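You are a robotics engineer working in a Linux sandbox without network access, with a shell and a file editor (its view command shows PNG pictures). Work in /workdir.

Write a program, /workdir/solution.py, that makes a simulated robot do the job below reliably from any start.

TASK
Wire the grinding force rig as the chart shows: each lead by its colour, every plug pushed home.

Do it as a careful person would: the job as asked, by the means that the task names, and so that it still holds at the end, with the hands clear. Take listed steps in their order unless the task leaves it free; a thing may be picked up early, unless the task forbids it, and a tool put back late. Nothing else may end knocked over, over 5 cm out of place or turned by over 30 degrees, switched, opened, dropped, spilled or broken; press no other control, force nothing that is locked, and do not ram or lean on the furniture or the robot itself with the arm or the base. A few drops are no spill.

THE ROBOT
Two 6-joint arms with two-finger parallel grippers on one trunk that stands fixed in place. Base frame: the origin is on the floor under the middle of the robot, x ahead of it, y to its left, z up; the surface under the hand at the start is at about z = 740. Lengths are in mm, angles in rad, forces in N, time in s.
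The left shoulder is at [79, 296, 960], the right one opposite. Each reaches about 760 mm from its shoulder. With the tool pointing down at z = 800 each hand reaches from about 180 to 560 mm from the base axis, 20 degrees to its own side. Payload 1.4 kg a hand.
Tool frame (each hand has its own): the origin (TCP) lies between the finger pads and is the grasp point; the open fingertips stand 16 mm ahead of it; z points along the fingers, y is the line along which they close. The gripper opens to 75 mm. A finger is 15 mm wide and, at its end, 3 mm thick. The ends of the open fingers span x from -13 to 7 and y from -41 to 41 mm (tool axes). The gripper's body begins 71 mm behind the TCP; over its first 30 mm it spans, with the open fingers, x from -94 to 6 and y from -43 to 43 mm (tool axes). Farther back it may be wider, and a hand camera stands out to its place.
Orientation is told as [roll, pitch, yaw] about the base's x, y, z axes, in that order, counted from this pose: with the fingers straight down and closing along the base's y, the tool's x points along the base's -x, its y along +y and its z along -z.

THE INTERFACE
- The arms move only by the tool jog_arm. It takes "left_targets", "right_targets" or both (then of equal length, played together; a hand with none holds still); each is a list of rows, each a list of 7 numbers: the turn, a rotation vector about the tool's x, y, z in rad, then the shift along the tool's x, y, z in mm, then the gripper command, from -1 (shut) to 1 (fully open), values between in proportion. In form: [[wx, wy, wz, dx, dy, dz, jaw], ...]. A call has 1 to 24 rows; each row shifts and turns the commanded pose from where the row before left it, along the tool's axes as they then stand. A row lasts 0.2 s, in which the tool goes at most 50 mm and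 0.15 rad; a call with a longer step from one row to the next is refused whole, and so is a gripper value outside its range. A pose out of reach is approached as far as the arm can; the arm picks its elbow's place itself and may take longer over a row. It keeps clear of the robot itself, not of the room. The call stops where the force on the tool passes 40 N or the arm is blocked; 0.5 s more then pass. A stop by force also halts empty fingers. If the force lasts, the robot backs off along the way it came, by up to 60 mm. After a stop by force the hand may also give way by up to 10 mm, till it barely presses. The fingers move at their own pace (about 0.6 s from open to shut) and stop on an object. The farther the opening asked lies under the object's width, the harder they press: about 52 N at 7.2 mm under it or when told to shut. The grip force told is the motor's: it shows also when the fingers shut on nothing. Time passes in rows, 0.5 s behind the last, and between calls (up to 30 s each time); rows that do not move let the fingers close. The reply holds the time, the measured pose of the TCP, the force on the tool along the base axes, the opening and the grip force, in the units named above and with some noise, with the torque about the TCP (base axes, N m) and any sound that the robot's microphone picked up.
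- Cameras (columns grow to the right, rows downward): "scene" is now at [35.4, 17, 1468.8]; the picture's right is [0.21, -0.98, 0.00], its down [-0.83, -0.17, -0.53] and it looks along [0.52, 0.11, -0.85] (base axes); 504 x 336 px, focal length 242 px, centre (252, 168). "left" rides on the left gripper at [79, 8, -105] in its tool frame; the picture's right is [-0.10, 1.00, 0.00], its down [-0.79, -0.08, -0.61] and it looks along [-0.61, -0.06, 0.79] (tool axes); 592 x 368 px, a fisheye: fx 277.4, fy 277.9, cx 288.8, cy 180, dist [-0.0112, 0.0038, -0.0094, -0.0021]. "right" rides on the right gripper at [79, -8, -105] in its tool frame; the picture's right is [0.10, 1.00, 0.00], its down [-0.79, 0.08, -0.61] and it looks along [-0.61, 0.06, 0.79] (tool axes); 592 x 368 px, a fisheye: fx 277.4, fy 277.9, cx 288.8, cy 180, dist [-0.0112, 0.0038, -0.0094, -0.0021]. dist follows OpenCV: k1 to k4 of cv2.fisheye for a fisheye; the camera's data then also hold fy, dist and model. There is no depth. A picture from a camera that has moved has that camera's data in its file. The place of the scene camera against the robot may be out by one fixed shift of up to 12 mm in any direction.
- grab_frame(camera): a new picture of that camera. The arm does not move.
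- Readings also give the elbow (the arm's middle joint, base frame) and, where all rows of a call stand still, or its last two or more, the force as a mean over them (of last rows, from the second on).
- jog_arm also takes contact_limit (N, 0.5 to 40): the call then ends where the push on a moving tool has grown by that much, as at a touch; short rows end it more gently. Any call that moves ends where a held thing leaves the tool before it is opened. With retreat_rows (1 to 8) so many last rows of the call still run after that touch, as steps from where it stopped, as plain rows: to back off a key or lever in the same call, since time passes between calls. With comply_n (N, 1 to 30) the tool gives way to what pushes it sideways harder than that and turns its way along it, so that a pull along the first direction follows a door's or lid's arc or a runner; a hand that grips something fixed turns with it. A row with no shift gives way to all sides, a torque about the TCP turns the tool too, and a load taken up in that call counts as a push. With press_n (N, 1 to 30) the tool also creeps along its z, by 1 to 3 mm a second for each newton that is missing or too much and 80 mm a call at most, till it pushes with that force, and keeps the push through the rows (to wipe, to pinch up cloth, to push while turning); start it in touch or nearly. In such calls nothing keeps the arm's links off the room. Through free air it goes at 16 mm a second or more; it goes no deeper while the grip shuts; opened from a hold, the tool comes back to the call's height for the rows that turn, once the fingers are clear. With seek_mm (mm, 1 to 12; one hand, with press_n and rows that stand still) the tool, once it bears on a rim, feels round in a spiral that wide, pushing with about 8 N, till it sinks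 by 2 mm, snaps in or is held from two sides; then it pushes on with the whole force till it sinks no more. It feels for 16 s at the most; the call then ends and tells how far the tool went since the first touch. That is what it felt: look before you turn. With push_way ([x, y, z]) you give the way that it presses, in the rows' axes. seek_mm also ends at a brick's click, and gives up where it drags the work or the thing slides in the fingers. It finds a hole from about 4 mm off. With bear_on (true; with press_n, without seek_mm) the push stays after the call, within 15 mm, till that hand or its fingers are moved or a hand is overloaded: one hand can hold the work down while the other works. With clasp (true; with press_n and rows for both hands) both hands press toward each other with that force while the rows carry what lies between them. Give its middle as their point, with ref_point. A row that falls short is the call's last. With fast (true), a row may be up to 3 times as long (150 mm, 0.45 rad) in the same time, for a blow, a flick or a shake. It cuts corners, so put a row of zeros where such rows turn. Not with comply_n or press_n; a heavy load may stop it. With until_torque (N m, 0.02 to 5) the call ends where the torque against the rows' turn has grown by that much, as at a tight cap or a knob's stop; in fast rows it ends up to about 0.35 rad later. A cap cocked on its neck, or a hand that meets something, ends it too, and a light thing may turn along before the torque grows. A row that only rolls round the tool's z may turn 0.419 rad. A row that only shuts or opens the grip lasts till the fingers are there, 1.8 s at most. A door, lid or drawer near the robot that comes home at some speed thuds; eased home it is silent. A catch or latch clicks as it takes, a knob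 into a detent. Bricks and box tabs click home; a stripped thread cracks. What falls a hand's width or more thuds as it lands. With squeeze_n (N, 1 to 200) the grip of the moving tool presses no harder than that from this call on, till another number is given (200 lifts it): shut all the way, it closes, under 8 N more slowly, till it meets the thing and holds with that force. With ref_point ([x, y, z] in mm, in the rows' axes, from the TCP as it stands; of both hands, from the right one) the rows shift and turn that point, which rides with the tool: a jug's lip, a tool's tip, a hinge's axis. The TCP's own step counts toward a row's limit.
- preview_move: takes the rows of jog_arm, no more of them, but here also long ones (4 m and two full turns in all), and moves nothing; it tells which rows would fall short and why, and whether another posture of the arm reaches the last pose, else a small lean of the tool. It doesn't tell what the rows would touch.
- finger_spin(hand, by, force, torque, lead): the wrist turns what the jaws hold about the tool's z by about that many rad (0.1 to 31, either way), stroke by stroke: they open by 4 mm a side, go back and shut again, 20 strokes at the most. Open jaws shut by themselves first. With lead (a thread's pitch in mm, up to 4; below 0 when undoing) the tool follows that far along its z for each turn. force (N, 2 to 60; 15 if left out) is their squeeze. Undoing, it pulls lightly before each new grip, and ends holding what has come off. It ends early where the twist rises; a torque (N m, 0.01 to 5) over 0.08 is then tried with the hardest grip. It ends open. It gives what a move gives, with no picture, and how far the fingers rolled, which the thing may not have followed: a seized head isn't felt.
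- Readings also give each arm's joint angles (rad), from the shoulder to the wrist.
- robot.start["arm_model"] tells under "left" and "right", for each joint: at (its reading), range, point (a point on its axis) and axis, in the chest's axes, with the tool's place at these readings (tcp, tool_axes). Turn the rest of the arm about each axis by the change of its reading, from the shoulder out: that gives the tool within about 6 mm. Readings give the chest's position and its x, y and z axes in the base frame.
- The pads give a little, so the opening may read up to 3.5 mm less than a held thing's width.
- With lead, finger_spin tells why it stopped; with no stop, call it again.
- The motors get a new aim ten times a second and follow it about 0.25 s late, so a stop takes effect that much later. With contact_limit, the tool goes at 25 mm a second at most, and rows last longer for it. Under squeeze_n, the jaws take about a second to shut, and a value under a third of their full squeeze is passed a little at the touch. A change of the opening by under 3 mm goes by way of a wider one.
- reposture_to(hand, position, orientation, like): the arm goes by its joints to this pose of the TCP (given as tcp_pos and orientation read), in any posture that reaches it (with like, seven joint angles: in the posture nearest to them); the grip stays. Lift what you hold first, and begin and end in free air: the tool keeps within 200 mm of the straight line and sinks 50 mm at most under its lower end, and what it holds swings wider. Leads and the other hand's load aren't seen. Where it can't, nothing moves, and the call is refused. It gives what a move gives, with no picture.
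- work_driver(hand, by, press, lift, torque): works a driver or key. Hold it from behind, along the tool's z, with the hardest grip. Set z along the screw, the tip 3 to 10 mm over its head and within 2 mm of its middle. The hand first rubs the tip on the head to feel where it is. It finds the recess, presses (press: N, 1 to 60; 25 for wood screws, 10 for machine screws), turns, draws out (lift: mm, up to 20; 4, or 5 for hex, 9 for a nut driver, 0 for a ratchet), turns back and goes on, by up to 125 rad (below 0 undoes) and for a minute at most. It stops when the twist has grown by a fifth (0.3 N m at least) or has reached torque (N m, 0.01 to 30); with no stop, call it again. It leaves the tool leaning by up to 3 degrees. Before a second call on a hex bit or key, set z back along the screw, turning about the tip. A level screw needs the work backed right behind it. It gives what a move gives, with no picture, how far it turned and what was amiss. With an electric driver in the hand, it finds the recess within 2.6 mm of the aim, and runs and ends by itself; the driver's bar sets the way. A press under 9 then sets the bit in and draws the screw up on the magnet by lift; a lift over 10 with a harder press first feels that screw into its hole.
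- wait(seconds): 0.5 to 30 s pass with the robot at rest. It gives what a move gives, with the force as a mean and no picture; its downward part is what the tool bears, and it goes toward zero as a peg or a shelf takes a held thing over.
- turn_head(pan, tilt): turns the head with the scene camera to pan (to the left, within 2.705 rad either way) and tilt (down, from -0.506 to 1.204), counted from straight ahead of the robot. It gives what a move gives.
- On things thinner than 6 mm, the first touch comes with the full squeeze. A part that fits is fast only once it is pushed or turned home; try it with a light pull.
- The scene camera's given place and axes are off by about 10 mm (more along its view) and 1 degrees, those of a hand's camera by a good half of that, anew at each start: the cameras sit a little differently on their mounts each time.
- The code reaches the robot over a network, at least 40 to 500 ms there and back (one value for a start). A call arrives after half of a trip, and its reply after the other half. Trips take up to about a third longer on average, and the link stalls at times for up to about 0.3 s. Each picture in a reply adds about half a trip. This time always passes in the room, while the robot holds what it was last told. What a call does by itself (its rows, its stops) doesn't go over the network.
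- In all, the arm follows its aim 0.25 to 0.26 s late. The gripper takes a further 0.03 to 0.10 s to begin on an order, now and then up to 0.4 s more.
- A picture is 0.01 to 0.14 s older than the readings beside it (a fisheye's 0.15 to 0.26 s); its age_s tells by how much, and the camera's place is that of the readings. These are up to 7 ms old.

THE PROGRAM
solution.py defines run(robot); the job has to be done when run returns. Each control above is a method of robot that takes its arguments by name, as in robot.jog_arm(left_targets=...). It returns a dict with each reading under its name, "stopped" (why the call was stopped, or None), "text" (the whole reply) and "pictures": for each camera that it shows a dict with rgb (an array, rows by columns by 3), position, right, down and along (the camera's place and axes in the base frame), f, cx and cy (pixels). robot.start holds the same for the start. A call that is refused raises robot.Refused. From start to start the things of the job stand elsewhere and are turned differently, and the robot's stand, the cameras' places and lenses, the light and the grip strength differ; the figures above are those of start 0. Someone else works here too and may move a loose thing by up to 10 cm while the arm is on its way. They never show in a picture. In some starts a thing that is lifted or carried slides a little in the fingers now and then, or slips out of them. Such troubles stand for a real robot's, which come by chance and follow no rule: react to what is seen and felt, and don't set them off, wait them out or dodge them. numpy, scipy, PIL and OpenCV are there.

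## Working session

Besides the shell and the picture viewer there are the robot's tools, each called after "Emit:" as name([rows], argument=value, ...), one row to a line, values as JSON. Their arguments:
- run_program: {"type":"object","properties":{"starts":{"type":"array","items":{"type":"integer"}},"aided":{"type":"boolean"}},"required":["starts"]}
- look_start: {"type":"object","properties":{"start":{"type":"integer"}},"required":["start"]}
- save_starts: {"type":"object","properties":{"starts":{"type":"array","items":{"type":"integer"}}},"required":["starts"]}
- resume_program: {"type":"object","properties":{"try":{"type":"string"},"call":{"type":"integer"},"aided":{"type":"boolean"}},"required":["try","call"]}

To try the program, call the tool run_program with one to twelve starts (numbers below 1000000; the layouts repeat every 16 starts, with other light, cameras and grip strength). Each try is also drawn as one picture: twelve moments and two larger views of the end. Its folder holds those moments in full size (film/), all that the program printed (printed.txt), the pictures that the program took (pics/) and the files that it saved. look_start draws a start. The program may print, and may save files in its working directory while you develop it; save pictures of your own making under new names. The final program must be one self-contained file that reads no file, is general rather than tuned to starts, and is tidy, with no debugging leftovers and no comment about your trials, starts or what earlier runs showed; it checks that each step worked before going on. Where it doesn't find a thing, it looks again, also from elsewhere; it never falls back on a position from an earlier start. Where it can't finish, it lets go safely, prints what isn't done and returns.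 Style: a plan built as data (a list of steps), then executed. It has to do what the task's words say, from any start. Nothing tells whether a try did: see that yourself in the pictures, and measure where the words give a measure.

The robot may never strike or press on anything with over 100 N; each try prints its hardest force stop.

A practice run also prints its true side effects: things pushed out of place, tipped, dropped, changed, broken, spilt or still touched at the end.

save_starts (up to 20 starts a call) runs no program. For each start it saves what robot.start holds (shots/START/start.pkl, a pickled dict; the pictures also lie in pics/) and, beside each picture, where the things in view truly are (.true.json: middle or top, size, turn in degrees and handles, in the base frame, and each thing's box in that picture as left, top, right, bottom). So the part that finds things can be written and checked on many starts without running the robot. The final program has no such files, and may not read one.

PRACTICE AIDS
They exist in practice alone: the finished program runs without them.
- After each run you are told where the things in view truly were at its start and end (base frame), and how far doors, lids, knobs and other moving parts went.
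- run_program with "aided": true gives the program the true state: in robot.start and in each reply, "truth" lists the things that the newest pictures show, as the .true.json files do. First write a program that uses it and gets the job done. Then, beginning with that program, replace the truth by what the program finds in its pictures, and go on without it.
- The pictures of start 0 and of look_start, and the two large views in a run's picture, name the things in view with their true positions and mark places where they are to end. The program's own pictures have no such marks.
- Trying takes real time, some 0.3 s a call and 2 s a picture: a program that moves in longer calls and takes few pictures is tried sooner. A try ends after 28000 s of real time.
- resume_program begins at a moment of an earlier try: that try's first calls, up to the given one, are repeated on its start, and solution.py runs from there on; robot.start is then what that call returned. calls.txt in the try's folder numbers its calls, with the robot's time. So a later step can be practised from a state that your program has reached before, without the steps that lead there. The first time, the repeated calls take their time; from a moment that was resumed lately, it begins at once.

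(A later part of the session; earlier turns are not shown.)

```bash
cd /workdir && cat src/p6_job.py
```

```text
# ---------------------------------------------------------------- the job

FINGERTIP = np.array([5.5, 0.0, 16.0])  # the fingers' rear corner, which is lowest when they are swung forward
PITCH = 0.65                            # swung this far, the fingers bring a plug home without meeting the panel
PLUG_WIDTH = 11.8                       # the opening read with a barrel in the fingers
EMPTY_WIDTH = 0.7                       # and the most that is read with nothing in them
DEPTH_HOME = 10.0
ROCKING = ((0, 0), (1, 0), (0, 1), (-1, 0), (0, -1), (1, 0), (0, 0), (0, 0))

Grasp = namedtuple("Grasp", "yaw pitch roll opening")
Pinch = namedtuple("Pinch", "cost spot yaw reach grasp")
Step = namedtuple("Step", "action arguments tries")


def grasp_pose(spot, grasp, height=0.0):
    """The hand's pose with its fingertips this far over the bench, on either side of a spot."""
    rot = attitude(grasp.yaw, grasp.pitch, grasp.roll)
    upward = attitude(grasp.yaw, 0, grasp.roll) @ -UP
    lowest = TABLE + height + (grasp.opening / 2 + 2) * abs(np.sin(grasp.roll))
    corner = spot - 6.5 * heading(grasp.yaw) + upward * (lowest - spot[2]) / upward[2]
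    return corner - rot @ FINGERTIP, rot


def side_for(sockets):
    return next(side for side, devices in DEVICES_OF.items() if all(device in devices for device, _ in sockets))


class Job:
    """The steps of the plan, and what they know of the bench."""

    def __init__(self, robot):
        self.robot = robot
        self.arms = {side: Arm(robot, side) for side in DEVICES_OF}
        self.rig = Rig()
        self.loose = {colour: [] for colour in CHART}
        self.lengths = dict.fromkeys(CHART, 280.0)
        self.misses = dict.fromkeys(CHART, 0)
        self.gripped = []
        self.parked, self.surveyed, self.doubtful = set(), set(), set()

    def free_sockets(self, colour):
        return [socket for socket in CHART[colour] if socket not in self.rig.plugged]

    # ------------------------------------------------------------ getting about

    def clearance(self, poses, opening, hold=None):
        points = hand_points(opening)
        if hold:
            points = np.vstack([points, hold.tip, cylinder(hold.centre, hold.axis, BARREL_RADIUS, -15, 15)[::5]])
        return self.rig.distance(np.array([p + points @ rot.T for p, rot in poses])).min()

    def travel(self, arm, goal, hold=None, rest=1, low=False):
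        """Go to a pose by the lowest way that keeps clear of the rig; over the cables, unless told to stay low."""
        start, laden = arm.pose, arm.opening == 0
        opening = max(arm.opening, arm.width)
        needed = min(15.0, self.clearance([start, goal], opening, hold) - 3)
        ways = [(0, 815), (40, 815), (0, 850), (40, 850)] + [(80, 830), (0, 930), (80, 930)] * (not laden)
        if low or apart(start[0], goal[0]) < 60 or min(start[0][2], goal[0][2]) > 815:
            ways.insert(0, (0, 0))
        best = None
        for back, height in ways:
            way = [(np.array([p[0] - back, p[1], max(p[2], height)]), rot) for p, rot in (start, goal)] + [goal]
            between = [(p0 + (p1 - p0) * k, turn(turn_between(rot0, rot1) * k) @ rot0)
                       for (p0, rot0), (p1, rot1) in zip([start] + way, way) for k in np.linspace(0.1, 1, 10)]
            room = self.clearance(between, opening, hold)
            better = best is None or room > best[0]
            if better and all(arm.solve(*pose, exact=False) is not None for pose in between[9::5]):
                best = room, way
                if room >= needed:
                    break
        if best is None or best[0] < min(needed, 3):
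            raise Trouble(f"no clear way for the {arm.side} arm")
        way = [pose for pose, last in zip(best[1], [start] + best[1])
               if pose is goal or np.linalg.norm(pose[0] - last[0]) + 99 * np.linalg.norm(pose[1] - last[1]) > 4]
        arm.go(*way, rest=rest, step=15 if low else 25 if laden else 40)

    def park(self, side):
        arm = self.arms[side]
        if side not in self.parked:
            self.travel(arm, (np.array([200.0, arm.sign * 560, 1000]), attitude(arm.sign * 0.9, 0.3)), rest=0)
            self.parked.add(side)

    def use(self, side):
        """An arm to work with, the other being out of its way."""
        self.park("left" if side == "right" else "right")
        self.parked.discard(side)
        return self.arms[side]

    def put_down(self, arm, spot, grasp, height=45, low=False):
        self.travel(arm, grasp_pose(spot, grasp, height), rest=0, low=low)
        arm.go(grasp_pose(spot, grasp, 3), step=12)
        arm.set_opening(grasp.opening + 4)
        arm.go(grasp_pose(spot, grasp, 50), rest=0, step=15)

    def let_go(self, arm):
        """If the hand is shut, put what it holds back where it lay, and open it."""
        try:
            if arm.opening == 0 and arm.width > EMPTY_WIDTH:
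                self.put_down(arm, *self.gripped[-1])
        finally:
            if arm.opening == 0:
                arm.set_opening(26.0)

    # ------------------------------------------------------------ looking at the rig

    def look_at(self, arm, device, swing, rise, pitch, roll=0.0):
        """A picture of a device's front, from swing to its left and from rise above; None if out of reach."""
        middle, yaw = on_front(self.rig.poses[device], 0.0), self.rig.poses[device][2] / 2
        rot = attitude(yaw + 1.25 * swing, pitch, roll)
        arm.opening = 75.0
        for distance in (250, 290, 340):
            camera = middle + distance * (np.sin(rise) * UP - np.cos(rise) * heading(yaw + swing))
            pose = camera - rot @ arm.mount[0], rot
            if arm.solve(*pose) is not None and self.clearance([pose], 75) > 30:
                self.travel(arm, pose)
                return arm.look()
        return None

    def scan(self, arm):
        """Pictures of the row of devices from well above, one after the other."""
        arm.opening = 75.0
        for x, y, z in (360, 350, 930), (360, 100, 930), (400, 230, 910), (400, 0, 920), (400, 450, 910), (300, 230, 940):
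            self.travel(arm, (np.array([x, arm.sign * y, z], float), attitude(0, 0.6)))
            yield arm.look()

    def survey(self, side):
        """Find this arm's devices and calibrate the arm on their sockets."""
        arm, rig, devices, views = self.use(side), self.rig, DEVICES_OF[side], []

        def calibrate():
            sightings = [seen for view in views for seen in rig.sightings(view) if seen.device in rig.poses]
            if not sightings:
                raise Trouble("no socket is to be seen")
            others = {device: pose for device, pose in rig.poses.items() if device not in devices and self.surveyed}
            misfit = rig.calibrate(arm, sightings, find_fingertips(views), sorted({seen.device for seen in sightings}))
            rig.poses.update(others)
            return sightings, misfit

        for view in self.scan(arm):
            views.append(view)
            for seen in rig.sightings(view):
                if seen.device not in rig.poses:
                    rig.place_roughly(seen)
            if len(views) > 1 and set(devices) <= set(rig.poses):
                break
        else:
            raise Trouble("not found: " + ", ".join(sorted(set(devices) - set(rig.poses))))
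        for device in devices:
            calibrate()
            for angles in ((0.65, 0.55, 0.45, -0.25), (0, 0.36, 0.75, 0), (-0.65, 0.5, 0.6, 0.25))[::-arm.sign]:
                views += filter(None, [self.look_at(arm, device, *angles)])
        sightings, misfit = calibrate()
        print(side, len(views), len(sightings), np.round(np.sort(misfit)[[len(misfit)//2,-3,-2,-1]], 2), rig.poses) #D
        self.robot.extra.append((side, arm.errors.copy(), {k: v.copy() for k, v in rig.poses.items()})) #D
        if np.median(misfit) > 1.0:
            raise Trouble(f"the {side} arm's pictures do not agree")
        if "heat probe" in devices:
            rig.face_probe([seen.view for seen in sightings if seen.device == "heat probe"])
        self.doubtful |= {seen.device for seen, off in zip(sightings, misfit) if off > 5 and seen.device in devices}
        self.surveyed.add(side)

    def relocate(self, arm, device):
        """Find a device again that may have been moved."""
        rig, before = self.rig, self.rig.poses[device]
        free = sum((device, label) not in rig.plugged for label in RIG[device].sockets)
        print('   relocate', device) #D

        def whole(view):
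            return [seen for seen in rig.sightings(view) if seen.device == device and len(seen.offsets) == free]

        first = next((seen for view in self.scan(arm) for seen in whole(view)), None) if free else None
        if first:
            rig.place_roughly(first)
            views = [self.look_at(arm, device, *angles) for angles in ((0.35, 0.6, 0.5), (-0.35, 0.6, 0.5))]
            again = [seen for view in views if view for seen in whole(view) if rig.misplaced(seen) < 12]
            if not again:
                rig.poses[device] = before
                raise Trouble(f"the {device} is not found again")
            rig.follow([first] + again, (30.0, 30.0, 0.2))
            if device == "heat probe":
                rig.face_probe([seen.view for seen in again])
        print('   moved', rig.poses[device] - before) #D
        self.doubtful.discard(device)

    def inspect(self, side):
        """Check that each plug on this arm's side still sits in its socket."""
        arm = self.use(side)
        for device in DEVICES_OF[side]:
            unseen = [socket for socket, colour in self.rig.plugged.items()
                      if socket[0] == device and side_for(CHART[colour]) == side]
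            for angles in ((0, 0.7, 0.2), (0.4, 0.6, 0.35), (-0.4, 0.6, 0.35)):
                view = self.look_at(arm, device, *angles) if unseen else None
                if view:
                    unseen = [socket for socket in unseen
                              if not seated(view, *self.rig.socket(socket), self.rig.plugged[socket])]
            for socket in unseen:
                print('   UNSEATED', socket) #D
                del self.rig.plugged[socket]
                self.doubtful.add(device)

    # ------------------------------------------------------------ looking at the leads

    def look_down(self, arm, spot, height=225):
        """Look at the bench round a spot from above, and note the plugs there."""
        arm.opening = 75.0
        outward = bearing(spot - arm.chain.points[0])
        for nearer, share, higher, pitch in product((0, 50, 100, 170), (0.4, 0.9), (0, 40, 80), (0.1, 0.3, 0.5)):
            rot = attitude(share * outward, pitch)
            camera = spot - nearer * heading(outward)
            camera += (height + higher) * (UP - heading(share * outward) / np.tan(1.28 - pitch))
            pose = camera - rot @ arm.mount[0], rot
            if self.clearance([pose], 75) > 20 and arm.solve(*pose) is not None:
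                self.travel(arm, pose)
                break
        else:
            raise Trouble(f"the {arm.side} arm cannot look at {np.round(spot)}")
        view = arm.look()
        self.doubtful |= {seen.device for seen in self.rig.sightings(view)
                          if seen.device in DEVICES_OF[arm.side] and self.rig.misplaced(seen) > 10}
        bench = Bench(view, self.rig, spot, 260.0, 1.2)
        for colour, known in self.loose.items():
            found = bench.plugs(colour) if self.free_sockets(colour) else []
            plugs = sorted(found + [plug for plug in known if not bench.shows(plug.centre)], key=lambda plug: -plug.score)
            self.loose[colour] = [plug for k, plug in enumerate(plugs)
                                  if all(apart(plug.centre, other.centre) > 30 for other in plugs[:k])]
        return bench

    def search(self, side):
        """Look over this arm's side of the bench for the leads."""
        arm = self.use(side)
        for y in (20, 250, 470):
            self.look_down(arm, np.array([340.0, arm.sign * y, LYING_Z]), 250)
        for colour, plugs in self.loose.items():
            if len(plugs) > 1:
                self.lengths[colour] = np.clip(apart(plugs[0].centre, plugs[1].centre), 280, 410)
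        print({c: [(p.centre[:2].round().tolist(), round(np.degrees(p.yaw)), round(float(p.score), 2)) for p in l] for c, l in self.loose.items()}) #D

    def anchor(self, colour):
        """Where a lead's cable leaves its plugged end, if it has one."""
        for socket in CHART[colour]:
            if socket in self.rig.plugged:
                point, yaw = self.rig.socket(socket)
                return point - 40 * heading(yaw)
        return None

    def find(self, arm, colour):
        """Look from place to place for a loose end of a lead; a hidden plug is guessed from its cable."""
        middle, courses = np.mean([self.rig.socket(socket)[0] for socket in CHART[colour]], 0), []
        for x, aside in ((380, 0), (380, -200), (380, 200), (470, -120), (470, 120), (280, 0), (380, -400), (380, 400)):
            bench = self.look_down(arm, np.array([x, np.clip(middle[1] + aside, -560, 560), LYING_Z]), 250)
            if self.loose[colour]:
                return
            courses += bench.courses(colour)
        if not courses:
            raise Trouble(f"the {colour} lead is not found")
        course, anchor = max(courses, key=len), self.anchor(colour)
        course = max((course, course[::-1]), key=lambda way: apart(way[-1], middle if anchor is None else anchor))
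        yaw = bearing(course[-1] - course[-4])
        self.loose[colour] = [Plug(course[-1] + BOOT_END * heading(yaw), yaw, 0.0)]

    def examine(self, arm, colour, guess):
        """A close look at a plug: the bench round it, and the plug as it lies now.

        That is None if it is gone, and has a score of 0 if the cable ends there but no plug shows.
        """
        for _ in range(3):
            bench = self.look_down(arm, guess.centre)
            near = [plug for plug in bench.plugs(colour) if apart(plug.centre, guess.centre) < 160]
            if not near:
                break
            plug = min(near, key=lambda plug: apart(plug.centre, guess.centre))
            if apart(plug.centre, guess.centre) < 70 and bench.shows(plug.centre) or apart(plug.centre, guess.centre) < 15:
                return bench, plug
            guess = plug
        self.loose[colour] = [plug for plug in self.loose[colour] if apart(plug.centre, guess.centre) > 30]
        onward = bench.cable(colour, guess.centre - BOOT_END * heading(guess.yaw), guess.yaw)
        return bench, guess._replace(score=0.0) if len(bench.tail(colour, guess)) > 8 > len(onward) - 2 else None

    # ------------------------------------------------------------ taking and shifting

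    def fits(self, arm, spot, grasp, room=4.0):
        poses = [grasp_pose(spot, grasp, height) for height in (0, 38)]
        return self.clearance(poses, grasp.opening) > room and all(arm.solve(*pose) is not None for pose in poses)
< truncated lines 286-359 >
...h = BOOT_END + 6 * k if k else 0.0
            cost, opening = min((3 * bench.clutter(colour, spot, yaw, opening, *size) + 2 * (openings[0] - opening),
                                 opening) for opening in openings)
            cost += reach / 4 + 60 * crossed[k:].any() + 30 * sum(apart(spot, old) < 15 for old, _ in self.gripped[-4:])
            for about in (0, np.pi):
                for room, roll, pitch in product((10, 5), (0, 0.15, -0.15, 0.3, -0.3, 0.45, -0.45), (0.0, 0.35, 0.65)):
                    grasp = Grasp(wrap(yaw + about), pitch, roll, opening)
                    if abs(grasp.yaw) < 2.9 and self.fits(arm, spot, grasp, room):
                        yield Pinch(cost + 70 * abs(roll) + 6 * (10 - room) + 20 * pitch, spot, yaw, reach, grasp)
                        break

    def places(self, bench, colour, plug, pinch):
        """Where the plug might be laid free, with the pinch's new spot and its turn; the best first."""
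        anchor, steps = self.anchor(colour), np.arange(-210, 211, 15.0)
        targets = plane_grid(plug.centre, heading(0), rightward(0), steps, steps)
        room = bench.room(bench.others(colour) | ~bench.seen)
        own_room = bench.room(bench.beyond(colour, plug.centre, pinch.reach + 60))
        options = []
        for spin in np.linspace(-2.0, 2.0, 11):
            yaw = pinch.yaw + spin
            spots = targets - pinch.reach * heading(yaw)
            free, own = (np.min([bench.at(image, targets + along * heading(yaw)) for along in lengths], 0)
                         for image, lengths in ((room, np.linspace(-max(pinch.reach, 45), 20, 8)), (own_room, (-15, 20))))
            cost = (apart(spots, pinch.spot) + 45 * abs(spin) + 3 * np.maximum(25 - own, 0)
                    + 5 * np.maximum(35 - free, 0) + 20 * np.maximum(17 - free, 0))
            if pinch.reach:
                cost += 120 * abs(wrap(bearing(plug.centre - targets) - yaw))
            allowed = ((np.minimum(targets[..., 0] - 25, spots[..., 0]) > BENCH_EDGE + 25)
                       & (self.rig.distance(targets) > 55) & (apart(targets, plug.centre) + 60 * abs(spin) > 40))
            if anchor is not None:
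                allowed &= apart(spots, anchor) < max(self.lengths[colour] - pinch.reach - 70, apart(pinch.spot, anchor))
                cost += 40 * np.maximum(abs(wrap(bearing(spots - anchor) - yaw)) - 0.8, 0) * (pinch.reach == 0)
            options += [(c, target, new, spin) for c, target, new in zip(cost[allowed], targets[allowed], spots[allowed])]
        return sorted(options, key=lambda option: option[0])

    def plan_shift(self, arm, bench, wide, colour, plug):
        """The cheapest pinch and place after which the plug can be taken."""
        bench = max((bench, wide), key=lambda view: min(len(view.tail(colour, plug)), 24))
        ways = []
        for pinch in sorted(self.pinches(arm, bench, colour, plug), key=lambda pinch: pinch.cost)[:10]:
            for cost, target, new, spin in self.places(wide, colour, plug, pinch)[:400]:
                yaw, laid = wrap(pinch.yaw + spin), pinch.grasp._replace(yaw=pinch.grasp.yaw + spin)
                if ways and pinch.cost + cost / 4 > ways[-1][0]:
                    break
                if (abs(yaw) < 2.1 and self.fits(arm, new, laid, 10)
                        and self.fits(arm, target, Grasp(yaw, PITCH, 0, 26), 20)
                        and self.fits(arm, target, Grasp(yaw + 0.3 * np.sign(yaw), PITCH, 0, 26))):
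                    ways.append((pinch.cost + cost / 4, pinch, new, laid, Plug(target, yaw, 0.5)))
                    break
        if not ways:
            raise Trouble(f"there is no way to lay the {colour} plug free")
        print('   SHIFT', colour, ways[-1], 'call', self.robot.n) #D
        return ways[-1][1:]

    def shift(self, arm, bench, colour, plug):
        """Draw a lead's end out to where its plug can be taken."""
        wide = self.look_down(arm, np.array([min(plug.centre[0], 370.0), plug.centre[1], LYING_Z]), 300)
        pinch, new, laid, expected = self.plan_shift(arm, bench, wide, colour, plug)
        arm.opening = pinch.grasp.opening
        self.travel(arm, grasp_pose(pinch.spot, pinch.grasp, 45), rest=0)
        self.close_on(arm, pinch.spot, pinch.grasp, 5 if pinch.reach else PLUG_WIDTH)
        print('   width', arm.width) #D
        if arm.width < EMPTY_WIDTH:
            raise Trouble(f"the fingers missed the {colour} lead")
        height = 18 if wide.headroom(colour, np.linspace(pinch.spot, new, 30)).min() > 20 else 55
        arm.go(grasp_pose(pinch.spot, pinch.grasp, height), rest=0, step=12)
        arm.look() #D
        self.loose[colour] = [expected] + [other for other in self.loose[colour] if apart(other.centre, plug.centre) > 30]
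        self.put_down(arm, new, laid, height, low=True)

    # ------------------------------------------------------------ plugging in

    def sight_socket(self, arm, hold, socket, roll, gap):
        """Hold the plug this far before its socket and look between the fingers; return the ring's place and the hold."""
        device, label = socket
        camera = arm.camera_mount(arm.errors)[0]
        for aside in (0, 4, -4):
            point, yaw = self.rig.socket(socket)
            ring = hold.tip + gap * hold.axis
            aside += camera[1] * (1 - np.linalg.norm(ring - camera) / np.linalg.norm(hold.centre - camera))
            goal = point - aside * attitude(yaw, hold.pitch, roll)[:, 1] - 4 * UP
            self.travel(arm, hold.pose(goal - (gap + 6) * heading(yaw), yaw, roll), hold, rest=0)
            arm.creep(hold.tip, goal, heading(yaw), (gap + 3, gap))
            self.check_grip(arm, self.colour_of(socket))
            view = arm.look()
            self.robot.extra.append(('aim', len(self.robot.log) - 1, socket, gap, point, yaw)) #D
            hold = hold.as_seen(view)
            pixel = ring_near(view, point, yaw, 7)
            print('   ring score', round(view.ring_score, 2)) #D
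            sightings = [seen for seen in self.rig.sightings(view) if seen.device == device and self.rig.misplaced(seen) < 8]
            if pixel is not None:
                sightings.append(Sighting(view, device, np.array([RIG[device].sockets[label]], float), pixel[None]))
            if sightings:
                self.rig.follow(sightings)
            if pixel is not None:
                point, yaw = self.rig.socket(socket)
                print('   ring', view.on_plane(pixel, point, heading(yaw)) - point, point - self.robot.extra[-1][4]) #D
                return view.on_plane(pixel, point, heading(yaw)), hold
        self.doubtful.add(device)
        raise Trouble(f"socket {label} of the {device} is not where it was")

    @staticmethod
    def colour_of(socket):
        return next(colour for colour, sockets in CHART.items() if socket in sockets)

    def push_home(self, arm, hold, point, yaw, roll):
        """Feed the pin in and rock the plug under a growing push; True once it is fast, else it is drawn out again."""
        inward = heading(yaw)

        def depth():
            return (arm.where(hold.tip) - point) @ inward

        def pushing(depth, force, swing=0.0, nod=0.0):
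            q = arm.aim(*hold.pose(point + depth * inward, yaw + 0.07 * swing, roll, 0.06 * nod), arm.slack)
            return q + arm.lead_for(q, force * inward, hold.tip)

        def state(): #D
            d = arm.where(hold.tip) - point #D
            return np.array([d @ inward, d @ rightward(yaw), d[2]]), arm.width #D
        short, aside = arm.creep(hold.tip, point, inward, (26, 17, 11, 7.5, 4.5))
        print('   before', *state()) #D
        if short > 5 or aside > 4:
            raise Trouble("something holds the plug back")
        arm.snapped = False
        arm.creep(hold.tip, point, inward, (2, -0.5, -3))
        print('   in', *state()) #D
        for force in (6, 8.5, 10.5, 12):
            if arm.snapped or depth() > DEPTH_HOME + 8 or arm.width < PLUG_WIDTH - 1.5 or force > 9 and depth() < 3:
                break
            reached = min(depth() + 1, DEPTH_HOME)
            arm.trace([pushing(reached, force, *rock) for rock in ROCKING])
            print('   push', force, *state()) #D
        reached = depth() - 2
        arm.trace([pushing(reached, force) for force in (5, 2, 0, 0)])
        print('   rest', *state()) #D
        if arm.snapped:
            return True
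        arm.look() #D
        arm.trace([pushing(reached - 2 * k, -1, *rock) for k, rock in enumerate(ROCKING)])
        print('   out', *state()) #D
        if depth() > DEPTH_HOME - 3:
            arm.trace([pushing(depth(), 0)] * 2)
            return True
        return False

    def plug_in(self, arm, hold, colour, socket):
        """Put the held plug into its socket, let go and see that it stays."""
        point, yaw = self.rig.socket(socket)
        roll = max((0, 0.15, -0.15, 0.3, -0.3), key=lambda roll: min(8, self.clearance(
            [hold.pose(point + depth * heading(yaw), yaw, roll) for depth in (-60, -25, 10)], 24)) - abs(roll))
        hold = self.sight_socket(arm, hold, socket, roll, 80)[1]
        for aside, above in ((0, 0), (0, 0), (0, 1.8), (0, -1.8), (1.8, 0), (-1.8, 0)):
            point, hold = self.sight_socket(arm, hold, socket, roll, 42)
            yaw = self.rig.socket(socket)[1]
            if abs(hold.pitch - PITCH - 0.04) > 0.15:
                raise Trouble(f"the {colour} plug has turned in the fingers")
            if self.push_home(arm, hold, point + aside * rightward(yaw) + above * UP, yaw, roll):
                break
        else:
            raise Trouble(f"the {colour} plug does not go in")
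        arm.set_opening(24.0)
        p, rot = arm.pose
        arm.go((p + 25 * UP - 4 * heading(yaw), rot), (p + 55 * UP - 25 * heading(yaw), rot), step=15)
        self.robot.extra.append(('home', len(self.robot.log), socket, colour, point, yaw)) #D
        if not seated(arm.look(), point, yaw, colour):
            raise Trouble(f"the {colour} plug did not stay in")
        self.rig.plugged[socket] = colour

    def pairings(self, colour):
        """Each loose end with its socket; first the one whose move disturbs the other end least."""
        sockets = self.free_sockets(colour)
        plugs = sorted(self.loose[colour][:len(sockets)], key=lambda plug: -plug.centre[1])
        if len(plugs) == 1:
            return [(plugs[0], sockets[0 if np.sin(plugs[0].yaw) > 0 else -1])]

        def disturbance(end):
            point, yaw = self.rig.socket(sockets[end])
            span = apart(point - 120 * heading(yaw), plugs[1 - end].centre)
            return max(span - 0.9 * self.lengths[colour], 0.7 * (0.5 * self.lengths[colour] - span))

        return [(plugs[end], sockets[end]) for end in sorted(range(len(plugs)), key=disturbance)]

    def connect(self, colour):
        """Plug in one more end of a lead, shifting it first if it cannot be taken as it lies."""
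        if not self.free_sockets(colour):
            return
        arm, shifts = self.use(side_for(CHART[colour])), 0
        for _ in range(6):
            for device in self.doubtful & set(DEVICES_OF[arm.side]):
                self.relocate(arm, device)
            if not self.loose[colour]:
                self.find(arm, colour)
            blocked = []
            for guess, socket in self.pairings(colour):
                bench, plug = self.examine(arm, colour, guess)
                if plug is None or self.doubtful & set(DEVICES_OF[arm.side]):
                    continue
                print(colour, socket, plug.centre, round(np.degrees(plug.yaw)), plug.score, 'call', self.robot.n, 'pic', len(self.robot.log) - 1) #D
                grasp = self.choose_grasp(arm, bench, colour, plug, patient=shifts < 3)
                if grasp and (shifts or self.misses[colour] % 3 < 2):
                    self.misses[colour] += 1
                    hold = self.take(arm, colour, plug, grasp)
                    self.plug_in(arm, hold, colour, socket)
                    self.drag(colour, plug, socket)
                    self.misses[colour] = 0
                    return
                blocked.append((bench, plug))
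            if blocked:
                bench, plug = blocked[(shifts + self.misses[colour]) % len(blocked)]
                shifts += 1
                self.shift(arm, bench, colour, plug)
        raise Trouble(f"no end of the {colour} lead can be taken")

    def drag(self, colour, taken, socket):
        """Forget a plug that has been taken, and guess where it will drag the lead's other end."""
        point, yaw = self.rig.socket(socket)
        held = (point - 110 * heading(yaw)) * [1, 1, 0] + LYING_Z * UP
        others = [plug for plug in self.loose[colour] if apart(plug.centre, taken.centre) > 30]
        self.loose[colour] = [
            plug._replace(centre=held + unit(plug.centre - held) * min(apart(plug.centre, held), 0.9 * self.lengths[colour]))
            for plug in others[:len(self.free_sockets(colour))]]

    # ------------------------------------------------------------ the plan

    def wiring_plan(self):
        """A step for each plug still loose.

        Leads near the devices go first, before other cables hang over them; those with a covered plug go last.
        """
        def rank(colour):
            plugs = self.loose[colour][:2]
            return any(plug.covered for plug in plugs), -np.mean([plug.centre[0] for plug in plugs] or [0])

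        colours = sorted((colour for colour in CHART if side_for(CHART[colour]) in self.surveyed), key=rank)
        return [Step(self.connect, (colour,), 4) for colour in colours for _ in self.free_sockets(colour)]

    def execute(self, plan):
        for action, arguments, tries in plan:
            for _ in range(tries):
                try:
                    action(*arguments)
                    break
                except (Trouble, self.robot.Refused) as trouble:
                    print(f"{action.__name__} {' '.join(arguments)}: {trouble}")
                    print('TROUBLE', action.__name__, arguments, trouble, file=self.robot.out) #D
                    for arm in self.arms.values():
                        with suppress(Trouble, self.robot.Refused):
                            self.let_go(arm)


def run(robot):
    job = Job(robot)
    job.execute([Step(action, (side,), 3) for side in DEVICES_OF for action in (job.survey, job.search)])
    for _ in range(3):
        plan = job.wiring_plan()
        if plan:
            job.execute(plan + [Step(job.inspect, (side,), 2) for side in sorted(job.surveyed)])
    job.execute([Step(job.park, (side,), 3) for side in DEVICES_OF])
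    for colour in CHART:
        for device, label in job.free_sockets(colour):
            print(f"Not done: the {colour} lead is not in socket {label} of the {device}.")
            print('NOT DONE', colour, device, label, file=robot.out) #D
```

```bash
cd /workdir && sed -n 280,365p src/p6_job.py; cat src/e_log.py src/e_try.py mk.sh t_sh.py t_n.py
```

```text
    # ------------------------------------------------------------ taking and shifting

    def fits(self, arm, spot, grasp, room=4.0):
        poses = [grasp_pose(spot, grasp, height) for height in (0, 38)]
        return self.clearance(poses, grasp.opening) > room and all(arm.solve(*pose) is not None for pose in poses)

    def choose_grasp(self, arm, bench, colour, plug, patient):
        """A grasp from which the plug can go straight into its socket, or None."""
        print('   clutter', [bench.clutter(colour, plug.centre, plug.yaw, o, 7, 24) for o in (26, 23, 20)], bench.headroom(colour, bench.tail(colour, plug)[:7]).min(), plug.covered) #D
        if plug.score == 0 or patient and bench.headroom(colour, bench.tail(colour, plug)[:7]).min() < 3:
            return None
        for opening in (26, 23, 20):
            if bench.clutter(colour, plug.centre, plug.yaw, opening, 7, 24) <= (8 if patient else 60):
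                for room, roll in product((9, 5), (0, 0.12, -0.12, 0.22, -0.22)):
                    if self.fits(arm, plug.centre, Grasp(plug.yaw, PITCH, roll, opening), room):
                        return Grasp(plug.yaw, PITCH, roll, opening)
        return None

    def close_on(self, arm, spot, grasp, width):
        """Set the fingertips down on the bench on either side of a spot and shut them on a thing this wide.

        A rolled hand stands on one finger, so it is set down again when they are nearly shut.
        """
        down = attitude(grasp.yaw, 0, grasp.roll) @ UP
        self.gripped.append((spot, grasp))
        arm.go(grasp_pose(spot, grasp, 27), rest=0)
        for opening, gaps in [(grasp.opening, (20, 15, 9, 4, 0))] + [(width + 5, (0,))] * (grasp.roll != 0):
            if opening != arm.opening:
                arm.set_opening(opening)
            p, rot = grasp_pose(spot, grasp._replace(opening=opening))
            goal = p + rot @ FINGERTIP
            if arm.creep(FINGERTIP, goal, down, gaps)[0] > 9:
                arm.go(grasp_pose(spot, grasp, 38), rest=0)
                raise Trouble("the fingers do not get down to the bench")
            for gap in (-2.5, -5, -7):
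                if arm.creep(FINGERTIP, goal, down, (gap,))[0] > 1.2:
                    break
            print('   down', arm.where(FINGERTIP) - goal, gap, arm.reply[arm.side + '_force'], arm.command[0] - arm.reading[0]) #D
        arm.set_opening(0.0)

    def take(self, arm, colour, plug, grasp):
        """Pick a plug up by its barrel and return how it sits in the fingers."""
        arm.opening = grasp.opening
        self.travel(arm, grasp_pose(plug.centre, grasp, 38))
        near = Bench(arm.look(), self.rig, plug.centre, 90.0, 0.7).fit_plug(colour, plug.centre, plug.yaw)
        shift, turned = near.centre - plug.centre, wrap(near.yaw - plug.yaw)
        along, aside = shift @ heading(plug.yaw), shift @ rightward(plug.yaw)
        print('   near', round(along, 1), round(aside, 1), round(np.degrees(turned), 1), near.score) #D
        if near.score < 0.35 or abs(along) > 16 or abs(aside) > 8 or abs(turned) > 0.2:
            # The hand's own shadow can hide a plug, so a second look from above is believed.
            if self.misses[colour] == 1:
                raise Trouble(f"the {colour} plug is not seen where it was")
            along = aside = turned = 0.0
        spot = plug.centre + 0.15 * along * heading(plug.yaw) + aside * rightward(plug.yaw)
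        grasp = grasp._replace(yaw=plug.yaw + turned / 2)
        self.close_on(arm, spot, grasp, PLUG_WIDTH)
        p, rot = arm.pose
        level = unit(rot.T @ heading(grasp.yaw) * [1, 0, 1])
        centre = spot + ((p + rot @ FINGERTIP)[2] + 0.5 - TABLE) * UP * (grasp.roll == 0)
        hold = Hold(rot.T @ (centre - p) * [1, 0, 1], np.arctan2(level[2], -level[0]))
        self.check_grip(arm, colour)
        arm.go(grasp_pose(spot, grasp, 40), step=10)
        self.check_grip(arm, colour)
        self.robot.extra.append(('hold', len(self.robot.log), colour, tuple(hold), arm.width)) #D
        return hold.as_seen(arm.look())

    def check_grip(self, arm, colour):
        if abs(arm.width - PLUG_WIDTH) > 1.5:
            raise Trouble(f"the fingers do not hold the {colour} plug's barrel (opening {arm.width} mm)")

    def pinches(self, arm, bench, colour, plug):
        """The ways to pinch a lead's end, by its barrel or its cable; best near the plug but past hanging leads."""
        course = bench.tail(colour, plug)[:int(min(self.lengths[colour] - 130, 190) / 6)]
        crossed = bench.headroom(colour, course) < 3
        parts = [(0, plug.centre, plug.yaw, (26, 22), 7, 24)] if plug.score > 0 else []
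        parts += [(k, course[k], bearing(course[k - 2] - course[k + 2]), (28, 22, 16), 3, 14)
                  for k in range(4, len(course) - 2, 2)]
        for k, spot, yaw, openings, *size in parts:
            reach = BOOT_END + 6 * k if k else 0.0
            cost, opening = min((3 * bench.clutter(colour, spot, yaw, opening, *size) + 2 * (openings[0] - opening),
                                 opening) for opening in openings)
            cost += reach / 4 + 60 * crossed[k:].any() + 30 * sum(apart(spot, old) < 15 for old, _ in self.gripped[-4:])
            for about in (0, np.pi):
                for room, roll, pitch in product((10, 5), (0, 0.15, -0.15, 0.3, -0.3, 0.45, -0.45), (0.0, 0.35, 0.65)):
                    grasp = Grasp(wrap(yaw + about), pitch, roll, opening)
import pickle, traceback
np.set_printoptions(precision=2,suppress=True,linewidth=200)
class Logged:
    def __init__(s,robot): s._r=robot; s.log=[]; s.extra=[]; s.n=0
    def __getattr__(s,k): return getattr(s._r,k)
    def grab_frame(s,camera):
        r=s._r.grab_frame(camera=camera); s.n+=1
        import inspect
        s.log.append([camera,r.get('truth'),'/'.join(f.function for f in inspect.stack()[2:4])]); return r
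    def jog_arm(s,**k):
        s.n+=1
        if s.n>850: raise RuntimeError('dev budget')
        return s._r.jog_arm(**k)
    def turn_head(s,**k): s.n+=1; return s._r.turn_head(**k)
    def save(s):
        pickle.dump((s.log,{k:v for k,v in s._r.start.items() if k!='pictures'}),open('log.pkl','wb')); pickle.dump(s.extra,open('extra.pkl','wb'))
_run=run
def run(robot):
    import sys,time
    robot=Logged(robot); robot.out=sys.stdout; sys.stdout=open('trace.txt','w',buffering=1); t=time.time()
    try: _run(robot)
    except Exception: traceback.print_exc()
    sys.stdout.close();sys.stdout=robot.out
    print('real',round(time.time()-t),'cpu',round(time.process_time()),'pics',len(robot.log))
    robot.save()
#!/bin/bash
cd /workdir; cat src/p*.py src/e_log.py src/e_$1.py > solution.py; python3 -m pyflakes solution.py 2>/dev/null | head; python3 -c "import solution"
from t_o import *
def job_for(run):
    arms,V,at=loadrun(run); j=Job.__new__(Job); j.robot=Fake(); j.robot.n=0; j.arms=arms; j.gripped=[]; j.lengths={'red':410,'green':410,'blue':410,'white':290,'yellow':290}
    return j,V,at
if __name__=='__main__':
    ims=[]
    for run,cases in (('027_start0',[(49,49,'yellow'),(94,95,'yellow'),(107,107,'yellow'),(137,138,'yellow'),(52,52,'white')]),('027_start1',[(31,32,'white')]),('027_start4',[(25,26,'red'),(116,117,'green'),(181,182,'blue'),(325,326,'blue'),(24,24,'red'),(141,142,'yellow')])):
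        j,V,at=job_for(run)
        for k,w,c in cases:
            j.rig=at(k); 
            if run=='027_start0' and k>120: j.rig.plugged.pop(('amplifier','OUT'))
            mk=lambda k:Bench(V[k],j.rig,V[k].on_plane(np.array([289.,90]),LYING_Z*UP,UP),260,1.2)
            b,wide=mk(k),mk(w); mid=V[k].on_plane(np.array([289.,130]),LYING_Z*UP,UP); ps=b.plugs(c)
            if not ps: print('none',k); continue
            p=min(ps,key=lambda p:apart(p.centre,mid)); arm=V[k].arm; t=time.time()
            print(k,c,p,j.choose_grasp(arm,b,c,p,True))
            im=draw(wide,j.rig,k)
            try:
                pinch,new,laid,exp=j.plan_shift(arm,b,wide,c,p)
                cv2.arrowedLine(im,px(wide,pinch.spot),px(wide,new),(0,255,255),1); cv2.arrowedLine(im,px(wide,new-.1),px(wide,exp.centre+25*heading(exp.yaw)),(255,128,0),2)
            except Trouble as e: print(e)
            print('   time',time.time()-t); ims.append(im[40:400])
    sheet(ims,4,sc=1.1)
from dev import *
def loadrun(run):
    arms,V=load(run); ex=pickle.load(open(f'/workdir/runs/{run}/extra.pkl','rb')); rig=Rig()
    for e in ex:
        if e[0] in arms: arms[e[0]].errors=e[1]; rig.poses=e[2]
    for v in V:
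        if v.arm: v.opening=75. if 'look' in v.tag else 26.
        v.update()
    homes=[e for e in ex if e[0]=='home']
    def at(k):
        rig.plugged={e[2]:e[3] for e in homes if e[1]<=k}; return rig
    return arms,V,at
def flat(b): return np.ascontiguousarray((b.rgb*(0.35+0.65*b.seen[...,None])).clip(0,255).astype(np.uint8).transpose(1,0,2)[::-1,::-1])
def flip(m): return np.ascontiguousarray((m*255).clip(0,255).astype(np.uint8).T[::-1,::-1])
def px(b,p):
    c=b.cells(p); n=b.seen.shape[0]; return (int(round(n-1-c[1])),int(round(n-1-c[0])))
if __name__=='__main__':
    arms,V,at=loadrun('027_start0'); ims=[]
    for k,c,col in((124,(457,45),'white'),(125,(457,45),'white'),(133,(417,51),'white'),(134,(417,51),'white'),(47,(420,-221),'yellow'),(39,(438,-207),'yellow')):
        b=Bench(V[k],at(k),np.array([*c,746.]),100,0.7); ims+=[txt(flat(b),k),flip(b.maps[col])]
    sheet(ims,4,sc=1.3)
```

```bash
cd /workdir && cat src/p2_view.py src/p3_rings.py src/p4_rig.py
```

```text
# ---------------------------------------------------------------- cameras

def camera_axes(picture):
    return Rotation.from_matrix(np.array([picture[k] for k in ("right", "down", "along")]).T).as_matrix()


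def white_balanced(rgb):
    """The picture without its colour cast, taking the bench and the wall for grey."""
    pixels = rgb[::3, ::3].reshape(-1, 3)
    pixels = pixels[(pixels.min(1) > 35) & (pixels.max(1) < 235) & (pixels.max(1) < 1.5 * pixels.min(1))]
    if not len(pixels):
        return rgb
    return rgb / np.median(pixels / pixels.mean(1, keepdims=True), 0)


class View:
    """A picture with its lens and, for a hand camera, the joints that it was taken at."""

    def __init__(self, picture, arm=None, q=None, slack=None):
        self.rgb = white_balanced(np.asarray(picture["rgb"], np.float32))
        self.focal = np.array([picture["f"], picture.get("fy", picture["f"])])
        self.centre = np.array([picture["cx"], picture["cy"]])
        self.dist = picture.get("dist")
        self.arm, self.q, self.slack = arm, q, slack
        self.place, self.axes = np.array(picture["position"], float), camera_axes(picture)
        self.opening = arm.width if arm else None
        self.update()

    def update(self):
        if self.arm:
            self.place, self.axes = self.arm.camera_pose(self.q, self.slack, self.arm.errors)

    def stretch(self, angle):
        return 1 + sum(k * angle ** (2 * n + 2) for n, k in enumerate(self.dist))

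    def lens(self, points):
        """Pixels of points given in the camera's own axes."""
        if self.dist is None:
            return points[..., :2] / points[..., 2:] * self.focal + self.centre
        side = np.linalg.norm(points[..., :2], axis=-1, keepdims=True) + 1e-9
        angle = np.minimum(np.arctan2(side, points[..., 2:]), 1.4)
        return points[..., :2] / side * angle * self.stretch(angle) * self.focal + self.centre

    def pixels(self, points):
        return self.lens((points - self.place) @ self.axes)

    def rays(self, pixels):
        """Unit directions of pixels in the base frame."""
        xy = (pixels - self.centre) / self.focal
        if self.dist is None:
            return unit(np.concatenate([xy, np.ones_like(xy[..., :1])], -1)) @ self.axes.T
        angle = bent = np.linalg.norm(xy, axis=-1, keepdims=True)
        for _ in range(8):
            angle = bent / self.stretch(angle)
        return np.concatenate([unit(xy) * np.sin(angle), np.cos(angle)], -1) @ self.axes.T

    def on_plane(self, pixels, point, normal):
        rays = self.rays(pixels)
        return self.place + rays * ((point - self.place) @ normal / (rays @ normal))[..., None]

    def shows(self, points, margin=4):
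        pixels = self.pixels(points)
        inside = ((pixels > margin) & (pixels < np.array(self.rgb.shape[1::-1]) - 1 - margin)).all(-1)
        return inside & (unit(points - self.place) @ self.axes[:, 2] > 0.55)

    def sample(self, points, image=None):
        """The picture's (or a same-sized image's) values at a two-dimensional array of points."""
        pixels = self.pixels(points).astype(np.float32)
        return cv2.remap(self.rgb if image is None else image, pixels[..., 0], pixels[..., 1], cv2.INTER_LINEAR)


def plane_grid(origin, across, down, columns, rows):
    return origin + columns[None, :, None] * across + rows[:, None, None] * down


def outline(pixels, corner, shape, fine=4):
    """Soft mask of the pixels' convex hull, in a window of this shape that begins at corner."""
    mask = np.zeros((shape[0] * fine, shape[1] * fine), np.uint8)
    hull = cv2.convexHull(np.round(((pixels - corner + 0.5) * fine - 0.5) * 16).astype(np.int32))
    cv2.fillConvexPoly(mask, hull, 255, cv2.LINE_8, 4)
    return cv2.resize(mask, shape[::-1], interpolation=cv2.INTER_AREA).astype(np.float32) / 255


def peak(scores):
    """Column and row of the highest score, to a fraction of a step."""
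    row, column = np.clip(np.unravel_index(scores.argmax(), scores.shape), 1, np.array(scores.shape) - 2)

    def vertex(a, b, c):
        return np.clip((a - c) / (2 * (a - 2 * b + c) - 1e-9), -1, 1)

    return np.array([column + vertex(*scores[row, column - 1:column + 2]),
                     row + vertex(*scores[row - 1:row + 2, column])])


# ---------------------------------------------------------------- finding sockets

Ring = namedtuple("Ring", "pixel device")
CIRCLE = np.linspace(0, 2 * np.pi, 12, endpoint=False)


def ring_colours(view, centres, yaw, scale=1.0):
    """Colours of the hole, the brass and the panel round each centre, on an upright panel facing yaw."""
    spokes = np.cos(CIRCLE)[:, None] * rightward(yaw) + np.sin(CIRCLE)[:, None] * UP
    radii = np.array([0.7, 1.8, 5.5, 6.5, 7.5, 10.8, 12.0]) * scale
    colours = view.sample(centres[:, None] + (radii[:, None, None] * spokes).reshape(-1, 3))
    colours = colours.reshape(len(centres), len(radii), len(CIRCLE), 3) + 4
    return colours[:, :2].mean((1, 2)), colours[:, 2:5].mean(1), colours[:, 5:].mean(1)


def brassiness(colour):
    red, green, blue = np.moveaxis(colour, -1, 0)
    return np.minimum(red, 2.6 * green - 0.8 * red) - blue


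def ring_score(hole, brass, panel):
    """High for a dark hole in a whole, even ring of brass that stands out from its panel."""
    level = brass[..., 0].mean(1)
    whole = np.sort(brassiness(brass), 1)[:, :4].mean(1) / level
    dark = (np.sort(brass[..., 0], 1)[:, :4].mean(1) - hole[:, 0]) / level
    distinct = np.median(brassiness(brass) - brassiness(panel), 1) / level
    return np.minimum(np.minimum(whole, 1.3 * dark), 1.3 * distinct)


def device_of(view, point, yaw):
    """Which device a ring belongs to, by the colour of the panel beside it."""
    beside = plane_grid(point, rightward(yaw), -UP, np.array([-22, -19, -16, 16, 19, 22]), np.arange(-4, 13, 4))
    red, _, blue = np.median(view.sample(beside), (0, 1)) + 4
    brass = ring_colours(view, point[None], yaw)[1][..., 0].mean()
    if red > 2.0 * blue:
        return "heat probe"
    if blue > 1.35 * red:
        return "amplifier"
    return "force plate" if blue > 0.72 * brass else "logger"


def ring_middle(view, point, yaw, radius=9.5):
    """Pixel of the exact middle of the ring seen about at a point: where it is most symmetric."""
    steps = np.arange(-14, 14.01, 0.5)
    patch = view.sample(plane_grid(point, rightward(yaw), -UP, steps, steps))
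    patch = cv2.GaussianBlur(np.dstack([patch[..., 0], 1.5 * brassiness(patch)]), (0, 0), 1.0)
    y, x = np.mgrid[-19:20, -19:20]
    inside = np.hypot(x, y) <= 2 * radius

    def lopsided(shift):
        part = [cv2.getRectSubPix(patch[..., c], (39, 39), (28 + shift[0], 28 + shift[1])) for c in (0, 1)]
        part = np.dstack(part)
        return ((part - part[::-1, ::-1])[inside] ** 2).mean()

    shift = minimize(lopsided, [0, 0], method="Nelder-Mead", bounds=[(-5, 5)] * 2,
                     options={"initial_simplex": [[0, 0], [1, 0], [0, 1]], "xatol": 0.03, "fatol": 1e9}).x / 2
    return view.pixels(point + shift[0] * rightward(yaw) - shift[1] * UP)


def ring_near(view, point, yaw, reach):
    """Pixel of the free ring that lies within reach of a point of its panel, or None."""
    steps = np.arange(-reach, reach + 0.1)
    centres = plane_grid(point, rightward(yaw), -UP, steps, steps).reshape(-1, 3)
    scores = ring_score(*ring_colours(view, centres, yaw))
    view.ring_score = scores.max() #D
    return ring_middle(view, centres[scores.argmax()], yaw, 6.0) if scores.max() > 0.15 else None


def find_rings(view):
    """Every free socket that a hand camera's picture shows."""
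    red = np.log(view.rgb[..., 0] + 12)
    spots = []
    for size in (1.3, 2.2, 3.6):
        dip = cv2.GaussianBlur(red, (0, 0), 2 * size) - cv2.GaussianBlur(red, (0, 0), size)
        spots.append(np.argwhere((dip > 0.025) & (dip == cv2.dilate(dip, np.ones((5, 5)))))[:, ::-1])
    spots = np.vstack(spots).astype(float)
    spots = spots[view.rays(spots)[:, 2] < -0.1]
    centres = view.on_plane(spots, SOCKET_Z * UP, UP)
    centres = centres[np.linalg.norm(centres - view.place, axis=1) < 480]
    if not len(centres):
        return []
    yaws = (-0.4, 0.0, 0.4)
    scores = np.array([np.max([ring_score(*ring_colours(view, centres, yaw, scale)) for scale in (0.86, 1, 1.16)], 0)
                       for yaw in yaws])
    rings, taken = [], []
    for k in np.argsort(-scores.max(0)):
        if scores[:, k].max() < 0.17:
            break
        if all(np.linalg.norm(centres[k] - other) > 22 for other in taken):
            yaw = yaws[scores[:, k].argmax()]
            taken.append(centres[k])
            rings.append(Ring(ring_middle(view, centres[k], yaw), device_of(view, centres[k], yaw)))
    return rings


def find_fingertips(views):
    """Each open finger's tip: its place in the tool frame and its pixel, the same in all these views."""
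    light = np.quantile([np.log(view.rgb.max(2) + 10) for view in views], 0.7, axis=0).astype(np.float32)
    place, axes = views[0].arm.mount
    tips, slack = [], 30
    for side in (-1, 1):
        wedge = np.array([[x, side * (37.5 + y), z] for z, front, thick in FINGER[:2]
                          for x in (5.5, front) for y in (0, thick)])
        pixels = views[0].lens((wedge - place) @ axes)
        left, top = np.round(pixels[0]).astype(int) - [15, 8]
        shape = cv2.GaussianBlur(outline(pixels, [left, top], (27, 31)), (0, 0), 0.9)
        window = light[top - slack:top + 27 + slack, left - slack:left + 31 + slack]
        scores = cv2.matchTemplate(window, -shape, cv2.TM_CCOEFF_NORMED)
        if scores.max() > 0.8:
            tips.append((wedge[0], pixels[0] + peak(scores) - slack))
    return tips


# ---------------------------------------------------------------- the rig

Sighting = namedtuple("Sighting", "view device offsets pixels")


def on_front(pose, offsets):
    """Points at socket height on the front of a device whose front's middle is at pose = (x, y, yaw)."""
    return np.array([pose[0], pose[1], SOCKET_Z]) + np.multiply.outer(offsets, rightward(pose[2]))


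def box_corners(pose, left, right, near, far, low, high):
    return np.array([[pose[0], pose[1], TABLE] + u * rightward(pose[2]) + v * heading(pose[2]) + w * UP
                     for u in (left, right) for v in (near, far) for w in (low, high)])


def hand_points(opening):
    """Points on the edges of the fingers, the gripper's body, the wrist and the camera, in the tool frame."""
    half = opening / 2
    sections = [(z, front, 5.5, half + thick) for z, front, thick in FINGER]
    sections += [(-60, -80, 5.5, max(half + 32, 46)), (-71, -94, 6, 46), (-101, -94, 6, 46), (-170, -80, -10, 35)]
    table = np.array(sections)[::-1]
    points = []
    for z in np.r_[np.linspace(16, -101, 17), -135, -170]:
        front, rear, side = (np.interp(z, table[:, 0], table[:, k]) for k in (1, 2, 3))
        points += [[x, y, z] for x in np.linspace(front, rear, 5) for y in (-side, 0, side)]
    points += [[x, y, z] for x in (64, 96) for y in (-24, 0, 24) for z in (-125, -90)]
    return np.array(points)


class Rig:
    """Where the devices stand and what is plugged in; their sockets also calibrate the arms."""

    def __init__(self):
        self.poses = {}
        self.plugged = {}

    def socket(self, socket):
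        device, label = socket
        return on_front(self.poses[device], RIG[device].sockets[label]), self.poses[device][2]

    def sightings(self, view):
        """The rings of this view, sorted to their sockets."""
        rings, found = find_rings(view), []
        for device, box in RIG.items():
            free = np.array([u for label, u in box.sockets.items() if (device, label) not in self.plugged], float)
            pixels = np.array([ring.pixel for ring in rings if ring.device == device])
            if not len(free) or not len(pixels):
                continue
            spots = view.on_plane(pixels, SOCKET_Z * UP, UP)
            order = np.argsort(-spots[:, 1])
            gaps = np.linalg.norm(np.diff(spots[order], axis=0), axis=1)
            if len(pixels) == len(free) and (abs(gaps / np.diff(free) - 1) < 0.25).all():
                found.append(Sighting(view, device, free, pixels[order]))
            elif device in self.poses:
                expected = on_front(self.poses[device], free)
                spots = view.on_plane(pixels, expected[0], heading(self.poses[device][2]))
                misses = np.linalg.norm(expected[:, None] - spots, axis=2)
                near = misses.min(1) < 12
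                if near.any():
                    found.append(Sighting(view, device, free[near], pixels[misses.argmin(1)[near]]))
        return found

    def place_roughly(self, seen):
        spots = seen.view.on_plane(seen.pixels, SOCKET_Z * UP, UP)
        yaw = self.poses[seen.device][2] if seen.device in self.poses else 0.0
        if len(spots) > 1:
            yaw = np.arctan2(*(spots[-1] - spots[0])[:2] * [1, -1])
        middle = spots.mean(0) - seen.offsets.mean() * rightward(yaw)
        self.poses[seen.device] = np.array([middle[0], middle[1], yaw])

    def calibrate(self, arm, sightings, tips, devices):
        """Fit the arm's errors and the devices' poses to all sightings; return each one's misfit in pixels."""
        joints, slack = np.array([[seen.view.q, seen.view.slack] for seen in sightings]).transpose(1, 0, 2)
        which = np.concatenate([[k] * len(seen.offsets) for k, seen in enumerate(sightings)])
        pixels = np.vstack([seen.pixels for seen in sightings])
        lens, count = sightings[0].view.lens, len(ERROR_USUAL)
        start = np.array([self.poses[device] for device in devices])

        def unpack(x):
            poses = start + x[count:].reshape(-1, 3) * [50, 50, 0.5]
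            return ERROR_USUAL + x[:count] * ERROR_SPREAD, dict(zip(devices, poses))

        def misfit(errors, poses):
            places, axes = arm.camera_pose(joints, slack, errors)
            points = np.vstack([on_front(poses[seen.device], seen.offsets) for seen in sightings])
            return lens(np.einsum("ni,nij->nj", points - places[which], axes[which])) - pixels

        def residuals(x, outlier):
            errors, poses = unpack(x)
            rings = misfit(errors, poses).ravel()
            place, axes = arm.camera_mount(errors)
            fingers = [lens((point - place) @ axes) - pixel for point, pixel in tips]
            return np.r_[rings / 0.3 / (1 + (rings / outlier) ** 2) ** 0.33, np.ravel(fingers) / 0.3, x]

        x = np.r_[(arm.errors - ERROR_USUAL) / ERROR_SPREAD, np.zeros(start.size)]
        for outlier in (5.0, 0.8):
            x = least_squares(residuals, x, args=(outlier,), max_nfev=25, ftol=1e-4).x
        arm.errors, poses = unpack(x)
        self.poses.update(poses)
        for seen in sightings:
            seen.view.update()
        off = np.linalg.norm(misfit(arm.errors, poses), axis=1)
        return np.array([np.median(off[which == k]) for k in range(len(sightings))])

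    def face_probe(self, views):
        """The heat probe has one socket only, so its orange outline has to tell which way it faces."""
        box, (x, y, _) = RIG["heat probe"], self.poses["heat probe"]
        yaws, scores = np.linspace(-0.8, 0.8, 65), 0.0
        for view in views:
            red, green, blue = np.moveaxis(view.rgb + 4, -1, 0)
            orange = (red > 2 * blue) & (red > 1.6 * green) & (green > 0.3 * red)
            hulls = [view.pixels(box_corners((x, y, yaw), -box.width / 2, box.width / 2, 0, box.depth, 0, box.height))
                     for yaw in yaws]
            scores += np.array([(outline(hull, 0, orange.shape, 2) * (orange - 0.3)).sum() for hull in hulls])
        self.poses["heat probe"][2] = yaws[scores.argmax()]

    def misplaced(self, seen):
        """How far these rings are from where their device is thought to stand."""
        expected = on_front(self.poses[seen.device], seen.offsets)
        rays = seen.view.rays(seen.pixels)
        return np.linalg.norm(np.cross(expected - seen.view.place, rays), axis=1).max()

    def follow(self, sightings, spread=(2.0, 2.0, 0.02)):
        """Bring a device's pose up to date from new sightings of it."""
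        before = self.poses[sightings[0].device]

        def residuals(x):
            off = [seen.view.on_plane(seen.pixels, on_front(x, 0.0), heading(x[2])) - on_front(x, seen.offsets)
                   for seen in sightings]
            return np.r_[(np.vstack(off) - x[3] * UP).ravel() / 0.3, (x[:3] - before) / spread, x[3] / 0.9]

        self.poses[sightings[0].device] = least_squares(residuals, np.r_[before, 0]).x[:3]

    def solids(self):
        """Everything to keep clear of, as (pose, left, right, near, far, low, high)."""
        solids = [(pose, -RIG[name].width / 2, RIG[name].width / 2, 0, RIG[name].depth, 0, RIG[name].height)
                  for name, pose in self.poses.items()]
        if "heat probe" in self.poses:
            solids.append((self.poses["heat probe"], -45, 45, 30, 60, 70, 127))
        for device, label in self.plugged:
            offset = RIG[device].sockets[label]
            solids.append((self.poses[device], offset - 7, offset + 7, -45, 0, 32, 47))
        return solids

    def distance(self, points):
        """How far each point is from the nearest solid or the space under it; below zero inside."""
        nearest = np.full(points.shape[:-1], 1000.0)
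        for pose, left, right, near, far, _, high in self.solids():
            local = points - [pose[0], pose[1], TABLE]
            u, v = local @ rightward(pose[2]), local @ heading(pose[2])
            out = np.stack([np.maximum(left - u, u - right), np.maximum(near - v, v - far), local[..., 2] - high], -1)
            nearest = np.minimum(nearest, np.linalg.norm(np.maximum(out, 0), axis=-1) + np.minimum(out.max(-1), 0))
        return nearest

    def hidden(self, view):
        """Mask of the pixels that the solids cover."""
        mask = np.zeros(view.rgb.shape[:2], np.float32)
        shares = np.linspace(0, 1, 5)[:, None, None, None]
        for solid in self.solids():
            corners = box_corners(*solid)
            points = (corners * shares + corners[:, None] * (1 - shares)).reshape(-1, 3)
            points = points[unit(points - view.place) @ view.axes[:, 2] > 0.2]
            if len(points) > 2:
                cv2.fillConvexPoly(mask, cv2.convexHull(np.round(view.pixels(points)).astype(np.int32)), 1.0)
        return mask
```

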